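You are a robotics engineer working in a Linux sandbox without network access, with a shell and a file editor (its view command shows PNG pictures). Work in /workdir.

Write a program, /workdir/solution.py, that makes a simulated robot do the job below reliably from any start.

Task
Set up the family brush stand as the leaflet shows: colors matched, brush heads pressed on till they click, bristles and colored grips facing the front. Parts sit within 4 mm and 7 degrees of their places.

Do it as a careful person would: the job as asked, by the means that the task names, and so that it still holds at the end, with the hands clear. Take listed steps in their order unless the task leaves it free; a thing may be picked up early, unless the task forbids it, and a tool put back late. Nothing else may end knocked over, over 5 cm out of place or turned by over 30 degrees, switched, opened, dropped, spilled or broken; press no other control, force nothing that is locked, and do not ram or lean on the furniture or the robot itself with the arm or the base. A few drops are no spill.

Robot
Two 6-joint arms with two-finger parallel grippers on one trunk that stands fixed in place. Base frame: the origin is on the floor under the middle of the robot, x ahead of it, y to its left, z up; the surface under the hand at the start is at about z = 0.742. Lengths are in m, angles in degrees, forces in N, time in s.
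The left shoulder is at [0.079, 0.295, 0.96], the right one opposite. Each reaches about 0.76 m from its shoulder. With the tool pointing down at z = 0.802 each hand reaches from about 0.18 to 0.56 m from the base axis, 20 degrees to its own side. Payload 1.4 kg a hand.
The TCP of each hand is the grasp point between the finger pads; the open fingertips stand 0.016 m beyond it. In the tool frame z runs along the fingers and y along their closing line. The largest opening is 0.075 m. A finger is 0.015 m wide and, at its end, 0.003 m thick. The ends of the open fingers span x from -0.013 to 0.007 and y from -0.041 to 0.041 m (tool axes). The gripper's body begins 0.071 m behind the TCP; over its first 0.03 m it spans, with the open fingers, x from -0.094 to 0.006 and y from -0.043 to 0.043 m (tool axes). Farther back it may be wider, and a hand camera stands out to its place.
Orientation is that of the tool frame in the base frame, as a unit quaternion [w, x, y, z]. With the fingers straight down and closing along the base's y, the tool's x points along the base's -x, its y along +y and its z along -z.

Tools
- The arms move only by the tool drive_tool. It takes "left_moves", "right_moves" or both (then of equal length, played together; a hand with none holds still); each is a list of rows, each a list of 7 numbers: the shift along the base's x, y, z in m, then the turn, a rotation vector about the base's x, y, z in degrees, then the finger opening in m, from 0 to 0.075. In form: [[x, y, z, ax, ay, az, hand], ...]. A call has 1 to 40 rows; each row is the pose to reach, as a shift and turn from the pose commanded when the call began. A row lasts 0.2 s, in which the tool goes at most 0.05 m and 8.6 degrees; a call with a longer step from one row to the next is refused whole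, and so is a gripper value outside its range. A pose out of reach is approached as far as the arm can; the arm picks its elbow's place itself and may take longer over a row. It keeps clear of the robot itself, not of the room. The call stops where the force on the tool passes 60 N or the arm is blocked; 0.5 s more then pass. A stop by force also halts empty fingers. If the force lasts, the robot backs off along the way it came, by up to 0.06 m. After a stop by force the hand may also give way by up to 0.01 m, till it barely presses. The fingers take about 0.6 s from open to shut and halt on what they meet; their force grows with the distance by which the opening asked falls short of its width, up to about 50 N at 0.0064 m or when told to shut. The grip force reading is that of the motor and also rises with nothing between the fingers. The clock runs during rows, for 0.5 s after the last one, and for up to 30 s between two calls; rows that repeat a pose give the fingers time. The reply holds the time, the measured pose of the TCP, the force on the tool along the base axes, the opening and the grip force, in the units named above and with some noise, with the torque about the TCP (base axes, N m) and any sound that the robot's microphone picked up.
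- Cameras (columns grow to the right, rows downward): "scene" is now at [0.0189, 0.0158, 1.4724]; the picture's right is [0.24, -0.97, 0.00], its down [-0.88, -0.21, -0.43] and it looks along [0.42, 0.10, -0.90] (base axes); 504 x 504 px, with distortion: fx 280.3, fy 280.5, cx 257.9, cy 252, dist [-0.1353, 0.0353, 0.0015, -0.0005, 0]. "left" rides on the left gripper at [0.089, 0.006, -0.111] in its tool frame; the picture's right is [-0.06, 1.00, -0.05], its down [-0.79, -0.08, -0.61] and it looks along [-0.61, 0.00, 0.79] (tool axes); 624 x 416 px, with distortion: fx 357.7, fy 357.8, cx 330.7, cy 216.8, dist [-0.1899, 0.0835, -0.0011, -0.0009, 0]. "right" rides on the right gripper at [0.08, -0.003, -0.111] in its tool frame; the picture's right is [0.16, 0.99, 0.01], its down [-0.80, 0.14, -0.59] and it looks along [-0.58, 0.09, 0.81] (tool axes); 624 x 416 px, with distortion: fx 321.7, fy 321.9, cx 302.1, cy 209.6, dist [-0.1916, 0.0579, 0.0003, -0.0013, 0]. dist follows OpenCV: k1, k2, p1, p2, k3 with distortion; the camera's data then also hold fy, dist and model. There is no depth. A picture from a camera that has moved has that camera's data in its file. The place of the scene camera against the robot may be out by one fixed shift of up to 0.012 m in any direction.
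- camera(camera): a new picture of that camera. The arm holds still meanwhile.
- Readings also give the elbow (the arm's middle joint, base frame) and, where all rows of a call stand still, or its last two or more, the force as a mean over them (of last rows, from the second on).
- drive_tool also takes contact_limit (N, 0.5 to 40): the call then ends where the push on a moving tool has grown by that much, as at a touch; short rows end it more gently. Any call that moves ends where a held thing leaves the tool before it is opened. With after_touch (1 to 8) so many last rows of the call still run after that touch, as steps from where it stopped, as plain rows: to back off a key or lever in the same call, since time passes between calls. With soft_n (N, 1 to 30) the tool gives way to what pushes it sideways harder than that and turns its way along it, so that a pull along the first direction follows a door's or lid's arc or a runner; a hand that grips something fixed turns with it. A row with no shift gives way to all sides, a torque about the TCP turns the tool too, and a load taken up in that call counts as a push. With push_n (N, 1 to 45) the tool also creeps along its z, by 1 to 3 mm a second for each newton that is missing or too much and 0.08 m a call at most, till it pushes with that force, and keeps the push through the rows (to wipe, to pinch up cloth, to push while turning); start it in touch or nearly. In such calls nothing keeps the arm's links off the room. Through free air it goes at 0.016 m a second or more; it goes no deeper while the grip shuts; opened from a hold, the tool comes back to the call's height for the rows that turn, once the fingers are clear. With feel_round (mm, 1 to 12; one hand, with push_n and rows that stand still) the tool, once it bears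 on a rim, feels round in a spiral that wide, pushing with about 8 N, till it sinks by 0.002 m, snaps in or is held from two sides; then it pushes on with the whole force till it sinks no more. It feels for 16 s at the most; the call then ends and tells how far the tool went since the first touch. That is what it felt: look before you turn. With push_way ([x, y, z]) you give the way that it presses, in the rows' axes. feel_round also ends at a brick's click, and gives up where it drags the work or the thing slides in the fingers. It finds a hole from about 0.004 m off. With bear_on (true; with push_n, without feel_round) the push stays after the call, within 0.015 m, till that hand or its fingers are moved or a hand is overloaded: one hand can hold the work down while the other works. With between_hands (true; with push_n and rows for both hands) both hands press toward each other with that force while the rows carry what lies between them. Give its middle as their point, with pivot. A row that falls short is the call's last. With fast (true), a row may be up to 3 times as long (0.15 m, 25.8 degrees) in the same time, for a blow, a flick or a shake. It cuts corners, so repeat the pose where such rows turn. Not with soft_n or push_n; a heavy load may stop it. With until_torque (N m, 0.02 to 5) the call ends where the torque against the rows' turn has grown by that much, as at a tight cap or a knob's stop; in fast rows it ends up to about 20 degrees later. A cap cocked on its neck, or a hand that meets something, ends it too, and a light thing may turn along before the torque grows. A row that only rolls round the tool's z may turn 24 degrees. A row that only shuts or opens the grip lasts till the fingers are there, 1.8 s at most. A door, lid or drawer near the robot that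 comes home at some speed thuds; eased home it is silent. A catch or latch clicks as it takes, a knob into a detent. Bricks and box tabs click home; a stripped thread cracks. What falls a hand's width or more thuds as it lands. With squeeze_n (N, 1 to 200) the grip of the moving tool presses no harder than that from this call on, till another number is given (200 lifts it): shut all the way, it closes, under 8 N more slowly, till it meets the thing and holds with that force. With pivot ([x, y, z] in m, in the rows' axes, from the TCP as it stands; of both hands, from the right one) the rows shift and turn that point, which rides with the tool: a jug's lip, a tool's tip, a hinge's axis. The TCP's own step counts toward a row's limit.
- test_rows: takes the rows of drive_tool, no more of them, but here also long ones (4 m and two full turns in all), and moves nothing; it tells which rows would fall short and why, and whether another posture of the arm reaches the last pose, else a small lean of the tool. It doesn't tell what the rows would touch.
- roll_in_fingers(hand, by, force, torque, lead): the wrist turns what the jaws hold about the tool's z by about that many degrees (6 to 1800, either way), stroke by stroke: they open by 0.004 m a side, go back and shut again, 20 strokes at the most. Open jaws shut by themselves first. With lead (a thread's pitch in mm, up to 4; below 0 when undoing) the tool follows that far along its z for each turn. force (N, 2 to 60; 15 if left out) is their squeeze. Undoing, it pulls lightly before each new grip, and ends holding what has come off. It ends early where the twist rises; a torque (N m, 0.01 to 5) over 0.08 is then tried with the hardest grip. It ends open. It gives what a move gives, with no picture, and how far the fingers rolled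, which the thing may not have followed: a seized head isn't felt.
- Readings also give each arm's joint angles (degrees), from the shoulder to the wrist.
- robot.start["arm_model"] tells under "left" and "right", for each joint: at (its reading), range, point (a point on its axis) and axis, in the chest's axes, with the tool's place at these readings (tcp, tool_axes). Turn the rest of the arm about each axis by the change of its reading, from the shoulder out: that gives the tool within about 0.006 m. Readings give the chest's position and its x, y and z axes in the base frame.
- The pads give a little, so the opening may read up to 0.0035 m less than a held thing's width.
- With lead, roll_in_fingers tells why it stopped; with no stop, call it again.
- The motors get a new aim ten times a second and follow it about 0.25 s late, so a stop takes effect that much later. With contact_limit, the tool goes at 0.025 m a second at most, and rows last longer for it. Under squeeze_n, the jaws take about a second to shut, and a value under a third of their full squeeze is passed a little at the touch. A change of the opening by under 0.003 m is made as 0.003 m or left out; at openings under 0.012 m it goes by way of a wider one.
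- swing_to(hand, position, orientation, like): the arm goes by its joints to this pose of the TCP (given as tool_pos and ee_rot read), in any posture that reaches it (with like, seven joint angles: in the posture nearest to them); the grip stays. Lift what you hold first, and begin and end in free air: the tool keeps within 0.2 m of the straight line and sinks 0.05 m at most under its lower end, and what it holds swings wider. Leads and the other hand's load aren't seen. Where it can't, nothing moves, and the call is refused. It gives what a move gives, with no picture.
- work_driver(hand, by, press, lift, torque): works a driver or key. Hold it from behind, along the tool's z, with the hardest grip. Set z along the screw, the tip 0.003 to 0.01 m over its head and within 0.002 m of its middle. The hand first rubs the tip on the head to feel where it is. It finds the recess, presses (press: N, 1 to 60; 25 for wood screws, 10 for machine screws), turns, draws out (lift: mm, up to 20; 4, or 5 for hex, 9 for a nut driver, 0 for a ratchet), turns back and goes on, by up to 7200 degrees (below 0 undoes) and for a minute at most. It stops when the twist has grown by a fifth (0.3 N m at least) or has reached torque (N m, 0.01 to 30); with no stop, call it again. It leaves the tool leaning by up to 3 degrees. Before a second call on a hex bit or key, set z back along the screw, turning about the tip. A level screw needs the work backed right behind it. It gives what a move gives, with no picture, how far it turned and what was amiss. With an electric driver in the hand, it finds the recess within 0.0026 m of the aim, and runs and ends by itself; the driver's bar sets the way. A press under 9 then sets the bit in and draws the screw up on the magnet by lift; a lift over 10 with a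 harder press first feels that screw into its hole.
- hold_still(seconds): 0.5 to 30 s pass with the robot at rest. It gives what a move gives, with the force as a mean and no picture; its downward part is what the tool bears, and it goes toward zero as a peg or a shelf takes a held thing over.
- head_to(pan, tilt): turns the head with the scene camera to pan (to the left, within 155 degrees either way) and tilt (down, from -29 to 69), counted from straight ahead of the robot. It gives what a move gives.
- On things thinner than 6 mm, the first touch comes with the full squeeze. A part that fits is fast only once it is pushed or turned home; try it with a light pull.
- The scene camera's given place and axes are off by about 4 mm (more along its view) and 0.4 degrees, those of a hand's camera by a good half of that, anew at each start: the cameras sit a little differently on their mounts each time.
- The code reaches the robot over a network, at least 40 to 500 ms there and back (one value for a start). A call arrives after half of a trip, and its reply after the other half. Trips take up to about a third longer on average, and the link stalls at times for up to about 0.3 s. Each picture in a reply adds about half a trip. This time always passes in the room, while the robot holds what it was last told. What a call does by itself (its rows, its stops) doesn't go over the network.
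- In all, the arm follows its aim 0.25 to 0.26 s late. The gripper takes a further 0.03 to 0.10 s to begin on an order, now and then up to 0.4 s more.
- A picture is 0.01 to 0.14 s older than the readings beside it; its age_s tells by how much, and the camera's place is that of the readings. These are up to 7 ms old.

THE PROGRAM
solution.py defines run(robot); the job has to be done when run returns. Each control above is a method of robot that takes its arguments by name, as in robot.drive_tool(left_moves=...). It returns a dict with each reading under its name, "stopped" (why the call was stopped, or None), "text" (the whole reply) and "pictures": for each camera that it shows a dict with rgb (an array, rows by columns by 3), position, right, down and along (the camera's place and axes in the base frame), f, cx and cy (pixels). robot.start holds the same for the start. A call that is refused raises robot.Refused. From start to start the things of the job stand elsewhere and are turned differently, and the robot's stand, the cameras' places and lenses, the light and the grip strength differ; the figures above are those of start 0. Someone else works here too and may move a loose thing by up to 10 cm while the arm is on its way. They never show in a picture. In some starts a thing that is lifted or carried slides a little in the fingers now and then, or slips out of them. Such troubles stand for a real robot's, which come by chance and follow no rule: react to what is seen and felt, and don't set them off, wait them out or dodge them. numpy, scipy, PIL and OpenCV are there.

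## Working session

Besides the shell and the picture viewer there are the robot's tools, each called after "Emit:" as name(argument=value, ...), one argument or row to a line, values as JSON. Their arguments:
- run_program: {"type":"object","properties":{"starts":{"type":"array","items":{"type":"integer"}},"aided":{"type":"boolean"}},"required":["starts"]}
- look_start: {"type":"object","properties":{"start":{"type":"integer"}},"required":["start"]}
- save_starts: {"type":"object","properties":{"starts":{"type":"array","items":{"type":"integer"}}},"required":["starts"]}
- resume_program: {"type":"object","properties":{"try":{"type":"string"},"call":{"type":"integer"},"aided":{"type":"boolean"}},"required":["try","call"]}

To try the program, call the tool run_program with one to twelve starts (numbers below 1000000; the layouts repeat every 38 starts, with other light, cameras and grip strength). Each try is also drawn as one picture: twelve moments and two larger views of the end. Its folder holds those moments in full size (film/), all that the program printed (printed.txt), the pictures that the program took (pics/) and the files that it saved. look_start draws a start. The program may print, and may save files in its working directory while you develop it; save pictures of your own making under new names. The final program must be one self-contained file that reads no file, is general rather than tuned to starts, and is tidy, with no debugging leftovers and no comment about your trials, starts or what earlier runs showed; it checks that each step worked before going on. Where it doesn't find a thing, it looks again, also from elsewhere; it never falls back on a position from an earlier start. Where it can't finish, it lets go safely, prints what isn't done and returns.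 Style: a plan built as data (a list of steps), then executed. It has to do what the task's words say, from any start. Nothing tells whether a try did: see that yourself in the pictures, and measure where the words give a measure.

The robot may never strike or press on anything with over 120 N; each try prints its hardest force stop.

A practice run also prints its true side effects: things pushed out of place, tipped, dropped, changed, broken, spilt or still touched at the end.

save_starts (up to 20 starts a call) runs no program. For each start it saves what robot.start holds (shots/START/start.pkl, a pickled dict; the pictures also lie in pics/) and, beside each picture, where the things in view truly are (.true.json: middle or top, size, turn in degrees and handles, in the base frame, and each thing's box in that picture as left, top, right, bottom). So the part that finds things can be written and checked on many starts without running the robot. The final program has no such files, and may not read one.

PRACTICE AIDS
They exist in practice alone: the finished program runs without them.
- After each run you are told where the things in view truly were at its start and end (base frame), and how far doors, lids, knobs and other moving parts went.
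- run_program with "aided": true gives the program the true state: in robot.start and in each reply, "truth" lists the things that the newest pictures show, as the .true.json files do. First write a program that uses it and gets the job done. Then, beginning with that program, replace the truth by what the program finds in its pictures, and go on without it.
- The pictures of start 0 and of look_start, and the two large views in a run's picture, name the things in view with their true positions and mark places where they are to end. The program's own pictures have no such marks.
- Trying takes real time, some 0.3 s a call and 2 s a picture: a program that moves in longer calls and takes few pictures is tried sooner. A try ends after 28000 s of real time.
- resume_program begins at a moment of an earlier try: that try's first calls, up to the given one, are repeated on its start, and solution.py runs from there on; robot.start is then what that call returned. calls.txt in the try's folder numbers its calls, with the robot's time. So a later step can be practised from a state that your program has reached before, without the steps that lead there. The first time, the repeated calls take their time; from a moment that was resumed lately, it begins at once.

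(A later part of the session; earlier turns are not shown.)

```bash
cd /workdir && wc -l src/*.py && cat src/p8_planning.py
```

```text
   206 src/p1_geometry.py
   126 src/p2_shapes.py
    83 src/p3_parts.py
   182 src/p4_pictures.py
   241 src/p5_filter.py
   195 src/p6_arm.py
   356 src/p7_world.py
   324 src/p8_planning.py
   512 src/p9_skills.py
    30 src/pa_plan.py
  2255 total


# ---------------------------------------------------------------- planning

class Hold:
    """How a kind of thing is held, how deep it sits in its place and how much play it has there.

    heights maps those of the fingertips over the thing's foot to a cost. widths maps the hand's
    azimuth against the thing to the thing's width; a round thing has one width for all azimuths.
    """

    def __init__(self, heights, widths, squeeze, depth, play, bite=0, leans=(0,), room=8):
        self.heights, self.squeeze, self.bite, self.leans = heights, squeeze, bite, leans
        self.depth, self.play, self.room = depth, play, room
        self.widths = widths if isinstance(widths, dict) else dict.fromkeys(np.arange(0, 360, 7.5), widths)


HOLDS = {'floss': Hold({24: 0, 33: 2}, {0: 44, 90: 18, 180: 44, 270: 18}, squeeze=15, depth=12, play=0.8),
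         'saucer': Hold({6: 0}, 56, squeeze=12, depth=5, play=0.5),
         'cup': Hold({56: 0}, 55, squeeze=10, depth=12, play=2, bite=3),
         'handle': Hold({55: 0, 72: 0, 88: 0}, 28, squeeze=30, depth=18, play=0.5, bite=6),
         'ring': Hold({0.8: 0, 4.8: 10}, 18, squeeze=10, depth=30, play=0.4, leans=(0, 5, 10, 15)),
         'head': Hold({6: 0, 14: 3}, 14, squeeze=25, depth=22, play=0.2, room=13)}
HOOK = Hold({4.2: 0}, 0, squeeze=10, depth=0, play=0, room=0)
PITCHES = np.arange(0, 91, 5)
TRAVEL_ROOM, LIFT, HOVER = 28, 32, 14


def hand_balls(arm):
    """Rows of x, y, z, radius and finger side for balls that cover the hand, with its fingers shut."""
    balls = []
    for z in (15, 8, 0, -11.6, -22, -32, -42, -55, -69):
        back, thick = (np.interp(-z, -FINGER[:, 0], FINGER[:, k]) for k in (1, 2))
        radius = thick / 2
        for x in np.linspace(FINGER_FRONT - 0.6 * radius, back + 0.6 * radius, 3 if z > 5 else 5):
            balls += [(x, side * radius, min(z, 14), radius, side) for side in (1, -1)]
    balls += [(x, y, -86, 18, 0) for x in (-81, -56, -31, -6) for y in (-30, 0, 30)]
    balls += [(-44, 0, z, 33, 0) for z in (-115, -140, -166, -195)]
    lens = carry(arm.camera.local(), [0, 0, -5])
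    return np.array(balls + [(*lens, 20, 0)] + [(x, lens[1], -125, 13, 0) for x in (5, 30, 55)])


def thing_balls(thing, frame):
    """Balls that cover a thing at that pose."""
    if thing.height > 3 * thing.radius:
        points, radius = np.outer(np.linspace(thing.radius / 2, thing.height - thing.radius, 12), UP), thing.radius
    else:
        points, radius = on_round(*grid(np.arange(0, 360, 30), [thing.radius], [0, thing.height])), 0
    return np.c_[carry(frame, points), np.tile([radius, 0], (len(points), 1))]


def clearance(world, tools, balls, gaps, ignore=None, over=None):
    """The least distance between the hand and anything else, for each of the tool's poses.

    With over, only what stands higher than that counts, and the rims of the trays.
    """
    local = balls[:, :3] + np.multiply.outer(np.multiply.outer(gaps, balls[:, 4]), [0, 0.5, 0])
    points = carry(tools, local)
    room = points[..., 2] - (0 if over else world.table() + world.unknown_height(points))
    for thing in world.located():
        if thing is not ignore and not thing.in_hand():
            frame = thing.pose()
            near = norm(points - thing.middle()) < np.hypot(1.42 * thing.radius, thing.height / 2) + 70
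            inside = carry(inverse(frame), points[near])
            for solid in thing.bodies:
                rim = over and solid.colour == 'teal'
                if rim or not (over and upright(frame) and carry(frame @ solid.at, solid.high)[2] < over):
                    room[near] = np.minimum(room[near], solid.distance(inside, TRAY_RIM if rim else 0))
    return (room - balls[:, 3]).min(-1)


def viewpoint(world, arm, target, distance, azimuth, pitch):
    """The free pose of the tool that comes nearest to that view of the target, and how far it falls short."""
    farther, aside, steeper = grid([0, -40, 20, 45, 80, 130, 200], np.arange(-180, 180, 12), np.arange(0, 71, 10) - pitch)
    axes = aim(azimuth + aside, pitch + steeper)
    sight = carry(arm.camera.local(), np.outer(distance + farther, unit(np.array([0, -0.22, 1]))))
    tools = pose(target) @ axes @ shift(*-sight.T)
    shortfall = (farther / 50) ** 2 + (aside / 30) ** 2 + (steeper / 20) ** 2
    reached = np.nonzero(joint_margin(arm.solve(tools)) > 3)[0]
    free = reached[clearance(world, tools[reached], hand_balls(arm), 75) > 22] if len(reached) else ()
    return min(((shortfall[k], tools[k]) for k in free), key=lambda item: item[0], default=(np.inf, None))


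def route(world, arm, goal, opening):
    """Joint angles to pass through on the way to goal, so that the hand keeps away from everything."""
    balls = np.vstack([hand_balls(arm)] + ([thing_balls(arm.held, arm.held.local())] if arm.held else []))
    gap, ends = max(arm.gap, opening), links(arm.side, [arm.q, goal])[-1]
    end_rooms = clearance(world, ends, balls, gap)

    def cost(a, b):
        length = norm(np.subtract(b, a) * [9, 9, 6, 4, 3, 2])
        tools = links(arm.side, np.linspace(a, b, int(length / 18) + 3))[-1]
        from_ends = norm(tools[:, None, :3, 3] - ends[:, :3, 3])
        wanted = np.minimum((end_rooms - 2 + 0.2 * from_ends).min(1), TRAVEL_ROOM)
        return length + 40 + 20 * max((wanted - clearance(world, tools, balls, gap)).max(), 0) ** 2, length

    direct, length = cost(arm.q, goal)
    if direct < length + 100:
        return [goal]
    vias = []
    for tool in (ends[0], ends[1], links(arm.side, (arm.q + goal) / 2)[-1]):
        outward = unit((tool[:3, 3] - shoulder(arm.side)) * [1, 1, 0])
        for up, back, lean in zip(*grid([20, 70, 130, 200], [0, 70, 160], [0, 25])):
            q = arm.solve(nudge(tool, np.r_[up * UP - back * outward, lean * np.cross(outward, UP)]))
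            if joint_margin(q) > 1:
                vias.append(q)
    leaving, arriving = ([cost(end, via)[0] for via in vias] for end in (arm.q, goal))
    choices = [(direct, [goal])] + [(a + b, [via, goal]) for a, b, via in zip(leaving, arriving, vias)]
    if min(total for total, _ in choices) > length + 500:
        heights = links(arm.side, vias)[-1][:, 2, 3] if vias else 0
        firsts, seconds = (np.argsort(costs - 3 * heights)[:7] for costs in (leaving, arriving))
        choices += [(leaving[i] + cost(vias[i], vias[j])[0] + arriving[j], [vias[i], vias[j], goal])
                    for i in firsts for j in seconds]
    total, path = min(choices, key=lambda choice: choice[0])
    if total > length + 7000:
        raise Trouble('there is no free way for the hand')
    return path


class Grasps:
    """All the ways for an arm to hold a thing at a given pose, with a cost for each.

    The arrays run over azimuth (against the thing), pitch and height. With reverse, the hand
    comes from the thing's foot.
    """

    def __init__(self, world, arm, thing, frame, lift, reverse=False, hold=None):
        hold = hold or HOLDS[thing.kind]
        self.arm, self.thing, self.azimuths = arm, thing, np.array(list(hold.widths))
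        azimuth, pitch, height = np.meshgrid(self.azimuths, PITCHES, list(hold.heights), indexing='ij')
        self.widths = np.array(list(hold.widths.values()))[:, None, None] + 0 * pitch
        self.openings = np.minimum(self.widths + 2 * hold.room, 75)
        self.grasps = (turn(2, azimuth) @ shift(hold.bite * np.sin(pitch * RAD), 0, height + 8 * reverse)
                       @ turn(0, 180 * reverse) @ aim(0, pitch)
                       @ shift(-np.interp(pitch, [0, 45], [1.4, 6.4]), 0, -FINGER[0, 0]))
        self.backs = np.minimum((thing.radius + 22) / np.sin(np.maximum(pitch, 1) * RAD),
                                (thing.height - height + max(hold.depth, 22)) / np.cos(pitch * RAD))
        tools = frame @ self.grasps
        stations = np.array([tools, tools @ shift(z=-self.backs / 2), tools @ shift(z=-self.backs), shift(z=lift) @ tools])
        angles = arm.solve(stations)
        self.costs = np.full(pitch.shape, np.inf)
        chosen = (joint_margin(angles).min(0) > 1.5) & (np.abs(tools[..., 2, 1]) < 0.3) & (tools[..., 2, 2] < 0.05)
        if chosen.any():
            self.costs[chosen] = (self.tightness(world, frame, stations[:, chosen], chosen)
                                  + self.awkwardness(angles[:, chosen]) + self.blindness(self.grasps[chosen]))
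        bristles = 1.2 * np.sin(azimuth * RAD) ** 2 * (thing.kind == 'head')
        self.costs += list(hold.heights.values()) + ((pitch - 20) / 50) ** 2 + bristles
        for failure in thing.failures:
            self.costs += 6 * (norm(norm(tools[..., :3, :3] - failure[:3, :3])) < 0.45)

    def tightness(self, world, frame, stations, chosen):
        """The cost of coming near other things."""
        thing, balls, gaps = self.thing, hand_balls(self.arm), self.openings[chosen]
        tips, body = (balls[:, 2] > -5) & (balls[:, 4] != 0), balls[balls[:, 4] == 0]
        floor = frame[2, 3] if upright(frame) else world.table() + world.support(frame[:3, 3])
        rooms = [clearance(world, station, balls[~tips], gaps, thing) for station in stations]
        rooms += [clearance(world, stations[0], balls[tips], gaps - less, thing, floor + 5.5) + less / 8
                  for less in np.outer([0, 0.5, 1], gaps - self.widths[chosen])]
        rooms += [(solid.distance(carry(self.grasps[chosen], body[:, :3])) - body[:, 3]).min(1) + 3
                  for solid in thing.bodies]
        room = np.min(rooms, 0)
        return np.where(room > 0.5, 60 / np.clip(room, 0.5, 16) ** 1.5, np.inf)

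    @staticmethod
    def awkwardness(angles):
        """The cost of joints near their ends, of a stretched arm and of a bent wrist."""
        stretch, bend = np.maximum(65 - angles[..., 2].min(0), 0), (angles[0, :, 4] - 90) / 55
        return 6 / joint_margin(angles).min(0) + (stretch / 15) ** 2 + bend ** 2 + bend ** 4 + (angles[0, :, 5] / 90) ** 2

    def blindness(self, grasps):
        """The cost of holding the thing so that the camera does not see what is under it."""
        below = carry(inverse(grasps @ self.arm.camera.local()), [-HOLDS[self.thing.kind].depth * UP])[:, 0]
        return 5 * np.clip((-below[:, 1] / below[:, 2] - self.arm.camera.scope) / 0.2, 0, 1)

    def best(self, costs):
        return self.pick(np.unravel_index(costs.argmin(), costs.shape))

    def pick(self, index):
        return Grasp(self.arm, self.grasps[index], self.widths[index], self.backs[index], self.openings[index])


class Grasp:
    """The tool's pose in the thing's frame, the thing's width, and the length and opening of the approach."""

    def __init__(self, arm, tool, width, back, opening):
        self.arm, self.tool, self.width, self.back, self.opening = arm, tool, width, back, opening


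class Transfers:
    """The best ways to carry a thing between two poses, one for each turn that it may be left with."""

    def __init__(self, thing, here, there):
        self.here, self.turns = here, here.azimuths
        self.costs, self.picks = np.full(len(self.turns), np.inf), {}
        for k in np.nonzero(here.widths[:, 0, 0] == here.widths[0, 0, 0])[0]:
            for lean in HOLDS[thing.kind].leans:
                skip = lean // PITCHES[1]
                costs = here.costs[:, :len(PITCHES) - skip] + np.roll(there.costs, -k, 0)[:, skip:] + 0.9 * lean
                if costs.min() < self.costs[k]:
                    self.costs[k], self.picks[k] = costs.min(), (np.unravel_index(costs.argmin(), costs.shape), lean)

    def pick(self, k):
        """The grasp, and the thing's pose against its goal at the end."""
        index, lean = self.picks[k]
        azimuth = self.turns[index[0]]
        return self.here.pick(index), turn(2, azimuth + self.turns[k]) @ turn(1, -lean) @ turn(2, -azimuth)


def turning_cost(thing, angles):
    left = np.abs(wrap(angles, SYMMETRY[thing.kind])) if thing.kind in SYMMETRY else 0 * angles
    return np.where(left > 1, np.inf if thing.kind == 'floss' else 3.5 + left / 25, 0)


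def inland(world, points):
    """How far each point lies inside the area that the trays and the stand span, where the table is sure to be."""
    corners = [carry(thing.pose(), thing.bodies[-1].high * np.c_[(*grid([1, -1], [1, -1], [0]),)])[:, :2]
               for thing in world.located() if thing.kind in ('tray', 'stand')]
    hull = cv2.convexHull(np.vstack(corners).astype(np.float32))
    return np.array([cv2.pointPolygonTest(hull, (x, y), True) for x, y, _ in points])


def free_spots(world, thing):
    """Level places with room for the thing; the roomiest come first."""
    others, spots = [other for other in world.located() if other is not thing], []
    places = np.c_[(*grid(np.arange(200, 650, 15), np.arange(-500, 500, 15), [world.table()]),)]
    for place in places[inland(world, places) > thing.radius + 10]:
        levels = world.support(place + on_round(np.arange(0, 360, 60), thing.radius + 20, 0))
        if not np.ptp(levels) and levels[0] < DECK:
            spot = place + levels[0] * UP
            room = min(solid.distance(carry(inverse(other.pose()), spot + 10 * UP)) for other in others
                       for solid in other.bodies[:-1 if other.kind == 'tray' else None])
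            spots += [(room, spot)] * int(room > thing.radius + 20)
    apart = []
    for _, spot in sorted(spots, key=lambda item: -item[0]):
        if all(norm(spot - other) > 65 for other in apart):
            apart.append(spot)
    return apart


def standing_poses(world, thing):
    return [pose(place) @ turn(2, angle) for place in free_spots(world, thing)
            for angle in range(0, 180, 20 if thing.kind == 'floss' else 180)]


def lying_poses(world, thing):
    """Free poses to lay a fallen thing down in, so that it can be taken from another side."""
    poses, balls = [], thing_balls(thing, np.eye(4))
    for place in [] if upright(thing.pose()) else free_spots(world, thing):
        for frame in pose(place) @ turn(2, np.arange(0, 360, 45)) @ lying(thing):
            points = carry(frame, balls[:, :3])
            if (not np.ptp(world.support(points)) and inland(world, points).min() > 15
                    and clearance(world, frame, balls, 0, thing, place[2] + 5.5) > 8):
                poses.append(frame)
    return poses[::len(poses) // 60 + 1]


class Stop:
    """A pose of a thing on its way. onward is the cost of the rest of the way, for each turn that it may have there."""

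    def __init__(self, world, thing, frame, lift=LIFT):
        self.thing, self.frame, self.onward = thing, frame, np.inf
        self.grasps = {(arm, reverse): Grasps(world, arm, thing, frame, lift, reverse)
                       for arm in world.arms.values() for reverse in {False, not upright(frame)}}

    def ways(self, stops):
        """For each stop and way to hold the thing: the costs by its turn here and by what is added, and the transfers."""
        for stop in stops:
            for key in self.grasps.keys() & stop.grasps.keys():
                if max(self.grasps[key].costs.min(), stop.grasps[key].costs.min(), np.min(stop.onward)) < np.inf:
                    transfers = Transfers(self.thing, self.grasps[key], stop.grasps[key])
                    turns = np.arange(len(transfers.turns))
                    yield transfers.costs + stop.onward.take(turns[:, None] + turns, mode='wrap'), transfers, stop


def plan_carry(world, thing, goal):
    """How to carry the thing toward goal: the grasp, the ending, and the spot to set it down at first, if any."""
    start, end = Stop(world, thing, thing.pose()), Stop(world, thing, goal, HOLDS[thing.kind].depth + HOVER)
    end.onward = turning_cost(thing, np.array(list(HOLDS[thing.kind].widths)))
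    # A head has to stand somewhere first, to be turned the right way.
    stops = [end] if upright(start.frame) or thing.kind != 'head' else []
    options = list(start.ways(stops))
    for poses, following in ((standing_poses, [end]), (lying_poses, stops)):
        if min((costs[0].min() for costs, _, _ in options), default=np.inf) > (16 if poses is standing_poses else 45):
            added = [Stop(world, thing, frame) for frame in poses(world, thing)]
            for stop in added:
                for costs, _, _ in stop.ways(following):
                    stop.onward = np.minimum(stop.onward, costs.min(1) + 5)
            stops += added
            options += start.ways(added)
    costs, transfers, stop = min(options, key=lambda option: option[0][0].min(), default=([[np.inf]], None, None))
    if np.min(costs[0]) == np.inf:
        raise Trouble(f'neither hand can bring the {thing.name} to its place')
    return *transfers.pick(costs[0].argmin()), None if stop is end else stop.frame


def plan_stroke(world, thing, angle):
    """The best grasp to turn a thing in its place toward angle, and how far it can turn it."""
    way, best = int(np.sign(angle)), (0, None, 0)
    for arm in world.arms.values():
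        grasps = Grasps(world, arm, thing, thing.pose(), 3)
        costs, step = grasps.costs, grasps.azimuths[1]
        for count in range(1, int(abs(angle) / step) + 2):
            costs = np.maximum(costs, np.roll(grasps.costs, -way * count, 0))
            amount = min(count * step, abs(angle))
            worth = 1 / np.ceil(abs(angle) / amount) / (costs.min() + 4)
            if worth > best[0]:
                best = (worth, grasps.best(costs), way * amount)
    if not best[1]:
        raise Trouble(f'neither hand can turn the {thing.name}')
    return best[1:]


def plan_draw(world, ring):
    """For a ring that is too hemmed in to be gripped: how to hook it, and the shift that frees it."""
    frame, arms = ring.pose(), world.arms.values()
    if min(Grasps(world, arm, ring, frame, LIFT).costs.min() for arm in arms) < 12:
        return None, None
    ways, middle = on_round(np.arange(0, 360, 15), 20, 0), np.array([[0, 0, ring.height / 2, 0, 0]])
    rooms = sum(np.minimum(clearance(world, shift(*(share * ways).T) @ frame, middle, 0, ring, frame[2, 3] + 3), 30)
                for share in (0.3, 0.6, 1))
    hooks = [Grasps(world, arm, ring, frame, LIFT, hold=HOOK) for arm in arms]
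    flatness = ((PITCHES[:, None] - 40) / 8) ** 2
    hook = min(hooks, key=lambda hook: (hook.costs + flatness).min())
    return (hook.best(hook.costs + flatness), ways[rooms.argmax()]) if hook.costs.min() < 30 else (None, None)
```

```bash
cd /workdir && cat src/p9_skills.py
```

```text
# ---------------------------------------------------------------- looking

HEAD_VIEWS = [(3, 58), (20, 55), (-15, 55), (3, 45), (3, 68)]
# Distance, azimuth (against the line from the shoulder) and pitch of the views for a search.
SEARCH_VIEWS = [(370, 0, 10), (360, 35, 20), (360, -35, 20), (290, 15, 0), (290, -60, 20), (290, 60, 20)]


class Scout:
    """Moves the hands about and finds things with the cameras."""

    def __init__(self, robot):
        self.robot, self.world = robot, World(robot)
        self.arms, self.picture = list(self.world.arms.values()), None
        self.parked = set()

    def look(self, arm):
        self.picture = self.world.shoot(arm.camera)
        return self.world.study(self.picture)

    def go(self, arm, tool, opening):
        goal = arm.solve(tool)
        if joint_margin(goal) < -1.5:
            raise Trouble('the place is out of reach')
        arm.follow(route(self.world, arm, goal, opening), 110 if arm.held else 170, opening=opening)
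        if arm.adrift:
            arm.resume()

    def park(self, arm):
        if arm not in self.parked:
            side = SIDES[arm.side]
            self.go(arm, shift(285, 440 * side, 1025) @ aim(28 * side, 25), arm.opening)
            self.parked.add(arm)

    def clear_hands(self):
        for arm in self.arms:
            self.park(arm)

    def travel(self, arm, tool, opening=None):
        for other in self.arms:
            if other is not arm:
                self.park(other)
        self.parked.discard(arm)
        self.go(arm, tool, arm.opening if opening is None else opening)

    def view(self, arm, target, distance, swing, pitch):
        """Looks at a place with one hand's camera. Returns the matches, or None if there is no such view."""
        azimuth = heading(target - shoulder(arm.side)) + swing + RANDOM.uniform(-8, 8)
        tool = viewpoint(self.world, arm, target, distance, azimuth, pitch)[1]
        if tool is None:
            return None
        self.travel(arm, tool, 75)
        return self.look(arm)

    def inspect(self, thing, azimuth=None, pitch=25, distance=190):
        """Looks at a thing from close by, with the hand that has the better view. Tells whether it is there."""
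        target, options = thing.middle(), []
        for arm in self.arms:
            way = heading(target - shoulder(arm.side)) + RANDOM.uniform(-40, 40) if azimuth is None else azimuth
            shortfall, tool = viewpoint(self.world, arm, target, distance + thing.radius, way, pitch)
            options.append((shortfall + (arm in self.parked), arm, tool))
        _, arm, tool = min(options, key=lambda option: option[0])
        if tool is None:
            raise Trouble(f'there is no view of the {thing.name}')
        self.travel(arm, tool, 75)
        match = self.look(arm).get(thing)
        return bool(match and match.good)

    def overlook(self, things):
        """Looks for large things with the scene camera."""
        self.clear_hands()
        for pan, dip in HEAD_VIEWS:
            self.robot.head_to(pan=pan, tilt=dip)
            picture = self.world.shoot(self.world.overview)
            self.world.study(picture)
            for thing in things:
                if not thing.known:
                    self.world.find(picture, thing, np.array([700 if thing.kind == 'leaflet' else 440, 70]),
                                    480 if thing.kind == 'tray' else 280)
            if all(thing.known for thing in things):
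                return

    def spot(self, things, centre, radius):
        """Looks for the things in the last picture, and drops finds that it does not bear out."""
        for thing in things:
            if thing.known and not thing.holder and thing.missed >= np.clip(thing.seen, 1, 2):
                thing.known = False
            if not thing.known:
                self.world.find(self.picture, thing, centre, radius)

    def search(self, things, centre, radius, views=SEARCH_VIEWS):
        """Looks at a place from several sides, till each of the missing things has been seen there a few times."""
        centre, missing = np.r_[centre[:2], self.world.table() + 10], [thing for thing in things if not thing.known]
        arm = min(self.arms, key=lambda arm: norm(centre - shoulder(arm.side)))
        for view in views:
            if all(thing.known and thing.seen > 2 for thing in missing):
                break
            if self.view(arm, centre, *view) is not None:
                self.spot(missing, centre, radius)
        for thing in missing:
            if thing.known and thing.seen < 2:
                thing.known = self.recognise(thing)

    def search_everywhere(self, things):
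        for centre in zip(*grid([340, 530], [30, -200, 260, -420, 480])):
            self.search(things, np.array(centre), 200, SEARCH_VIEWS[1:4])
        for thing in things:
            if not thing.known:
                raise Trouble(f'the {thing.name} is nowhere to be seen')

    def survey(self):
        """Finds all the things of the job."""
        world = self.world
        for kind in ('leaflet', 'stand', 'tray', 'tray', 'cup', 'floss', 'saucer', 'head', 'head', 'head'):
            world.add(kind)
        for colour in COLOURS:
            world.add('handle', colour)
            world.add('ring', colour)
        self.overlook(world.named('leaflet', 'stand', 'tray'))
        stand = world.named('stand')[0]
        for arm, kinds in zip(self.arms, (('cup', 'floss', 'handle'), ('saucer', 'ring', 'head'))):
            if stand.known:
                self.view(arm, stand.place(), 370, 20, 25)
            trays = [tray for tray in world.named('tray') if tray.known]
            for tray in sorted(trays, key=lambda tray: -SIDES[arm.side] * tray.place()[1]):
                self.search(world.named(*kinds), tray.place(), 220)
        self.search_everywhere([thing for thing in world.things if thing.kind not in SCENERY])
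        for tray in trays:
            world.furnish(tray, min(world.named('handle', 'head'), key=lambda t: norm(t.place() - tray.place())).kind)

    def recognise(self, thing):
        """Tells whether the thing is at or near the place where it should be."""
        for distance, leeway in ((190, 0), (240, 3), (170, 5)):
            thing.loosen([leeway] * 6 if thing.radius < 50 else [leeway, leeway, 0, 0, 0, leeway / 2])
            if self.inspect(thing, distance=distance):
                thing.missed = 0
                return True
        return False

    def relocate(self):
        """Finds the things again that are no longer where they were seen."""
        for thing in self.world.things:
            if thing.known and thing.missed > 2 and not thing.holder and thing.kind not in SCENERY:
                thing.known = self.recognise(thing)
        for thing in self.world.things:
            if not thing.known and thing.kind not in SCENERY:
                self.search([thing], thing.place(), MOVED_BY + thing.height)
                if not thing.known and thing.kind == 'stand':
                    self.overlook([thing])
                self.search_everywhere([thing])

    def read_turn(self, thing):
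        """Looks at a handle's grip or a head's bristles till it is clear which way they face."""
        pitch, distance, wanted = (35, 180, 1) if thing.kind == 'handle' else (10, 150, 2)
        thing.readings = 0
        for count, swing in enumerate((25, -25, 60, -60, 0, 100, -100)):
            self.inspect(thing, yaw(thing.pose()) + 90 + swing, pitch, distance)
            if thing.kind == 'head' and not thing.seated() and not (count and thing.readings):
                self.world.read_bristles(self.picture, thing)
            if thing.missed > 1 and not thing.seated():
                thing.known = False
                raise Trouble(f'the {thing.name} is not where it was')
            if thing.readings >= wanted and thing.doubt() < 1.5:
                return


# ---------------------------------------------------------------- handling

FIT_LENGTH = 14     # a head has to be pressed over the last part of its way
PRESS_FORCES = (17, 24, 31, 38, 45, 52)
TURN_SLACK = 2
# Where to try to put a thing in, along and across the line of sight.
TRIALS = [(0, 0), (0, 0), (2, 0), (-2, 0), (0, 2), (0, -2), (4, 0), (-4, 0)]


class Seat:
    """A place for a thing, given against the thing that bears it, or a spot to stand it on."""

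    def __init__(self, bearer, offset):
        self.bearer, self.offset = bearer, offset

    def pose(self):
        if not self.bearer:
            return self.offset
        to_front = turn(2, -yaw(self.bearer.local()) if self.bearer.seated() else 0)
        return self.bearer.pose() @ to_front @ self.offset

    def height(self, thing):
        return thing.place()[2] - self.pose()[2, 3]

    def holds(self, thing):
        off = inverse(self.pose()) @ thing.pose()
        return norm(off[:2, 3]) < 3 and abs(off[2, 3]) < 2.6 and tilt(off) < 4

    def guides(self, thing):
        """Whether the thing is far enough in to stay there if it is let go."""
        off = inverse(self.pose()) @ thing.pose()
        return norm(off[:2, 3]) < 6 and -10 < off[2, 3] < HOLDS[thing.kind].depth - 3 and tilt(off) < 15

    def turn_left(self, thing):
        """The turn that would make the thing face the front."""
        return wrap(yaw(self.pose()) - yaw(thing.pose()), SYMMETRY[thing.kind]) if thing.kind in SYMMETRY else 0


class Worker(Scout):
    """Picks things up and puts them in their places."""

    def __init__(self, robot):
        super().__init__(robot)
        self.seats, self.goal, self.last_grasp, self.taken_from = {}, None, None, None

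    def confirm(self, arm, thing, frame):
        """Checks that the thing is still at the pose that the grasp was planned for."""
        match = self.look(arm).get(thing)
        change = difference(thing.pose(), frame)
        if match and match.share > 0.3 and not match.good and match.quality < 0.6 or norm(change[:3]) > 12:
            thing.missed += 3
            raise Trouble(f'the {thing.name} is not where it was')
        if norm(change[3:]) > 15:
            raise Trouble(f'the {thing.name} has turned')

    def reach(self, thing, grasp):
        """Brings the fingers to the thing, going by the pictures."""
        arm, frame = grasp.arm, thing.pose()
        self.travel(arm, frame @ grasp.tool @ shift(z=-grasp.back), grasp.opening)
        for back in (0.4 * grasp.back, 0):
            self.confirm(arm, thing, frame)
            self.last_grasp, self.taken_from = grasp, thing.pose()
            arm.glide(thing.pose() @ grasp.tool @ shift(z=-back), 30)
        self.look(arm)
        arm.settle(thing.pose() @ grasp.tool, [1.3, 1.3, 1.2, 3, 3, 4], tries=6)
        if norm(difference(thing.pose() @ grasp.tool, arm.pose()) / [5, 5, 4.5, 10, 10, 15]) > 1:
            raise Trouble(f'the fingers do not get to the {thing.name}')

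    def grasp(self, thing, grasp):
        arm = grasp.arm
        self.reach(thing, grasp)
        arm.grip(0, HOLDS[thing.kind].squeeze)
        if abs(arm.gap - grasp.width) > 4.5:
            thing.missed += 3
            raise Trouble(f'the fingers missed the {thing.name}')
        thing.loosen([0.8, 0.8, 0.4, 1.2, 1.2, 1] if upright(thing.pose()) else [2, 2, 1, 3, 3, 3])
        self.taken_from = thing.pose()
        thing.pass_to(arm)
        self.centre_in_fingers(thing)
        self.look(arm)

    def centre_in_fingers(self, thing):
        """Tells the filter that the thing's axis lies midway between the pads."""
        state, local = self.world.state, thing.local()
        state.loosen(thing.slots, [0, 2, 0, 0, 0, 0])
        level = (PADS - local[:3, 3]) @ local[:3, 2]
        arms = np.outer([level - 15, level + 15], local[:3, 2])
        rows = state.pick(thing.slots, np.array([lever(arm)[1] for arm in arms]))
        state.tell(rows, -local[1, 3] - arms[:, 1], [0.3, 0.3])

    def still_held(self):
        return self.last_grasp.arm.gap > 0.6 * self.last_grasp.width

    def watch(self, thing):
        """Checks that the thing is still in the fingers and looks how it sits there."""
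        if not self.still_held():
            raise Trouble(f'the {thing.name} has slipped out of the fingers')
        self.look(thing.holder)

    def release(self):
        grasp, self.last_grasp = self.last_grasp, None
        arm, thing = grasp.arm, grasp.arm.held
        arm.relax()
        if thing:
            thing.pass_to(None)
            thing.loosen([1, 1, 1.5, 1.5, 1.5, 1])
        arm.grip(grasp.opening)
        arm.back_off(grasp.back)
        match = self.look(arm).get(thing)
        if thing and not (match and match.good):
            thing.missed += 3

    def bring(self, thing, frame, speed=30, force=0.0):
        thing.holder.glide(frame @ inverse(thing.local()), speed, force)

    def line_up(self, thing, seat, offset, tolerance):
        """Holds the thing at an offset from its seat, going by the pictures."""
        limits = [tolerance, tolerance, 1.6, 2.5, 2.5, 1.6 if thing.kind in SYMMETRY else 6]
        for _ in range(3):
            self.watch(thing)
            goal = pose(offset) @ seat.pose()
            if norm(difference(goal, thing.pose()) / limits) < 1.2:
                break
            thing.holder.settle(goal, limits, thing.local(), 8)

    def sink(self, thing, seat, height, leeway, forces):
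        """Lowers the thing straight down to a height over its seat, and tells whether it got there."""
        for force in forces:
            self.bring(thing, shift(z=height - seat.height(thing)) @ thing.pose() if height else seat.pose(), 12, force)
            if seat.height(thing) < height + leeway + 1:
                self.watch(thing)
            if seat.height(thing) < height + leeway:
                return True
        return False

    def insert(self, thing, seat):
        """Brings the held thing into its seat; a head only as far as it goes without pressing."""
        arm, depth = thing.holder, HOLDS[thing.kind].depth
        place = seat.bearer.place()
        self.travel(arm, shift(z=depth + HOVER) @ seat.pose() @ inverse(thing.local()))
        self.watch(thing)
        along, start = unit((thing.place() - arm.camera.pose()[:3, 3]) * [1, 1, 0]), depth
        for count, (ahead, aside) in enumerate(TRIALS):
            offset = ahead * along + aside * np.cross(UP, along) + (start + 3) * UP
            self.bring(thing, pose(offset) @ seat.pose())
            self.line_up(thing, seat, offset, 0.6)
            if seat.bearer.missed > 1 or norm(seat.bearer.place() - place) > 15:
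                seat.bearer.missed += 3
                raise Trouble(f'the {seat.bearer.name} is not where it was')
            entered = depth < 7 or start < depth - 7 or self.sink(thing, seat, depth - 7, 4, (0.3, 3))
            if entered and (thing.kind == 'head' or self.sink(thing, seat, 0, 2.8, (2, 5)) or count > 1):
                return
            start = seat.height(thing) if entered else depth
        raise Trouble(f'the {thing.name} does not go in')

    def press(self, head, seat):
        """Presses a head onto its shaft, harder each time, till it clicks."""
        arm, clicks = head.holder, head.holder.clicks
        arm.grip(0, 200)
        for peak in PRESS_FORCES:
            forces = np.r_[np.arange(3, peak, 3), peak, peak, np.arange(peak - 5, 1, -5), 1, 0, 0]
            heights = np.interp(np.maximum.accumulate(forces), [3, 14], [FIT_LENGTH - 2, 1.5])
            heights = np.minimum(heights, max(seat.height(head), 0))
            with suppress(Trouble):     # the arm stalls when the head is home
                arm.bear(shift(z=heights) @ seat.pose() @ inverse(head.local()), forces)
            self.watch(head)
            if arm.clicks > clicks:
                return
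            if not seat.guides(head):
                break
        if abs(seat.height(head)) > 1:
            raise Trouble('the head does not click')

    def stand_on(self, thing, spot):
        """Stands the held thing on a free spot."""
        seat = Seat(None, spot)
        self.travel(thing.holder, shift(z=LIFT) @ spot @ inverse(thing.local()))
        self.watch(thing)
        self.bring(thing, shift(z=5) @ spot)
        self.touch_down(thing, seat)

    def touch_down(self, thing, seat):
        self.line_up(thing, seat, 2.5 * UP, 1.2)
        self.sink(thing, seat, -0.5, 2.5, (0.7, 2))
        self.release()
        self.world.rest(thing)

    def twist(self, thing, angle):
        """Turns a thing where it stands, as far toward angle as one grasp allows."""
        grasp, amount = plan_stroke(self.world, thing, angle)
        bearer, start = thing.holder, pose(thing.local()[:3, 3]) @ turn(2, yaw(thing.local()))
        self.grasp(thing, grasp)
        angles = np.linspace(0, amount, int(abs(amount) / 4) + 2)
        for part in np.array_split(angles, int(abs(amount) / 45) + 1):
            frames = shift(z=2.5) @ Seat(bearer, start).pose() @ turn(2, part)
            grasp.arm.follow(grasp.arm.solve(frames @ inverse(thing.local())), 60)
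            if part[-1] != amount:
                self.watch(thing)
        self.touch_down(thing, Seat(bearer, start @ turn(2, amount)))

    def draw_out(self, ring):
        """Hooks a ring that lies in a tight place with the shut fingertips, and draws it into the open."""
        hook, way = plan_draw(self.world, ring)
        if hook:
            self.reach(ring, hook)
            ring.base = pose(way) @ ring.base
            hook.arm.glide(ring.pose() @ hook.tool, 15, 0.5)
            ring.loosen([5, 5, 0.5, 1, 1, 0])
            self.release()
            self.inspect(ring)

    def advance(self, thing, seat):
        """Does one thing that brings a part nearer to sitting in its seat."""
        self.world.rest(thing)
        if not upright(thing.pose()):
            self.inspect(thing)
        elif thing.kind == 'head':
            self.read_turn(thing)
        elif thing.kind == 'ring' and not seat.guides(thing):
            self.draw_out(thing)
        grasp, ending, spot = plan_carry(self.world, thing, seat.pose())
        on_shaft = thing.kind == 'head' and seat.guides(thing)
        if on_shaft and abs(seat.turn_left(thing)) > 10:
            return self.twist(thing, seat.turn_left(thing))
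        if on_shaft:
            grasp = plan_stroke(self.world, thing, 1)[0]
        elif thing.kind == 'head' and spot is None and abs(yaw(ending)) > 1:
            return self.twist(thing, -yaw(ending))
        self.grasp(thing, grasp)
        if not on_shaft:
            self.bring(thing, shift(z=LIFT) @ thing.pose())
            self.watch(thing)
            if spot is not None:
                return self.stand_on(thing, spot @ ending)
            self.insert(thing, Seat(seat.bearer, seat.offset @ ending))
        if thing.kind == 'head':
            self.press(thing, seat)
        seat.bearer.loosen([0.4, 0.4, 0, 0, 0, 1 if seat.bearer.seated() else 0.1])
        self.release()
        if thing.kind == 'head':
            self.fasten(thing, seat)

    def fasten(self, thing, seat):
        """Tells the filter that the thing stands upright in its seat and moves with what bears it."""
        state, play = self.world.state, HOLDS[thing.kind].play
        thing.pass_to(seat.bearer)
        thing.loosen([0.3, 0.3, 0.7, 0.5, 0.5, 0])
        errors = difference(seat.offset @ turn(2, yaw(thing.local())), thing.local())
        state.tell(state.pick(thing.slots[:5]), errors[:5], [play, play, 0.2, 0.12, 0.12])
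        self.seats[thing] = seat

    def work_on(self, thing, seat):
        """Does what the part needs next, and tells whether it is finished."""
        self.relocate()
        if not thing.seated():
            if not seat.holds(thing) and norm(thing.place() - seat.pose()[:3, 3]) < 15:
                self.inspect(thing)
            if not seat.holds(thing) or thing.kind == 'head' and thing not in self.seats:
                self.advance(thing, seat)
                return False
            self.fasten(thing, seat)
        return thing.kind != 'handle' or self.turn_to_front(thing)

    def turn_to_front(self, handle):
        """Tells whether a handle, and its head if it has one, face the front. If not, it turns them."""
        parts = [handle] + [head for head in self.world.named('head') if head.holder is handle]
        if abs(self.seats[handle].turn_left(handle)) < 20 + 2 * handle.doubt():
            for part in parts:
                self.read_turn(part)
        turns = [self.seats[part].turn_left(part) for part in parts]
        if abs(np.mean(turns)) < TURN_SLACK or len(parts) > 1 and np.abs(turns).max() < 2 * TURN_SLACK:
            return True
        self.twist(handle, np.mean(turns))
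        return False

    def fit(self, thing, seat):
        """Gets one part into its seat, facing the front."""
        self.goal, mishaps = seat, 0
        for _ in range(20):
            try:
                self.recover()
                if self.work_on(thing, seat):
                    return
            except Trouble:
                mishaps += 1
                if self.last_grasp:
                    thing.failures.append(self.taken_from @ self.last_grasp.tool)
                if mishaps > 5:
                    raise
        raise Trouble(f'the {thing.name} does not sit right')

    def assemble(self, *parts):
        """Fits parts that are given as (name, name of the bearer, place on the bearer); the farthest comes first."""
        jobs = [(name, Seat(self.world.named(bearer)[0], shift(*place))) for name, bearer, place in parts]
        for name, seat in sorted(jobs, key=lambda job: -job[1].pose()[0, 3]):
            spare = [thing for thing in self.world.named(name) if thing not in self.seats]
            self.fit(min(spare, key=lambda thing: norm(thing.place() - seat.pose()[:3, 3])), seat)

    def check(self, *kinds):
        """Looks at the fitted parts of those kinds once more, and puts right what has shifted."""
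        for thing in self.world.named(*kinds):
            if not self.recognise(thing):
                thing.pass_to(None)
                thing.known = False
            self.fit(thing, self.seats[thing])
        for thing in self.world.named(*kinds):
            if abs(self.seats[thing].turn_left(thing)) > 7:
                raise Trouble(f'the {thing.name} does not face the front')

    def put_aside(self, thing):
        """Stands the held thing on the nearest free spot that its hand can reach, or puts it back."""
        arm, world, grasp = thing.holder, self.world, self.last_grasp
        for place in sorted(free_spots(world, thing), key=lambda place: norm(place - thing.place())):
            spots = pose(place) @ turn(2, np.arange(0, 360, 10))
            tools = spots @ inverse(thing.local())
            margin = np.min([joint_margin(arm.solve(shift(z=up) @ tools)) for up in (0, LIFT)], 0)
            merit = np.minimum(margin, clearance(world, shift(z=8) @ tools, hand_balls(arm), grasp.opening))
            if merit.max() > 3:
                self.stand_on(thing, spots[(merit + 0.01 * margin).argmax()])
                return
        self.stand_on(thing, self.taken_from)

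    def recover(self):
        """Gets the hand empty and free after something has gone wrong."""
        if not self.last_grasp:
            return
        thing, seat, lost = self.last_grasp.arm.held, self.goal, not self.still_held()
        if thing and not lost and not seat.guides(thing) and norm(thing.place() - self.taken_from[:3, 3]) > 6:
            thing.holder.rise(LIFT)
            return self.put_aside(thing)
        self.release()
        if thing and lost and norm(thing.place()[:2] - seat.pose()[:2, 3]) < 12:
            home = shift(z=FIT_LENGTH * (thing.kind == 'head')) @ seat.pose()
            thing.put(pose(home[:3, 3]) @ turn(2, yaw(thing.pose())), [3, 3, 5, 2, 2, 10])
            thing.missed = 3
        elif thing and lost:
            thing.known = False

    def give_up(self):
        """Lets go safely and takes the hands away."""
        for action in (self.recover, self.clear_hands):
            try:
                action()
            except (Trouble, self.robot.Refused) as trouble:
                print(f'The hands may not be clear, because {trouble}.')
```

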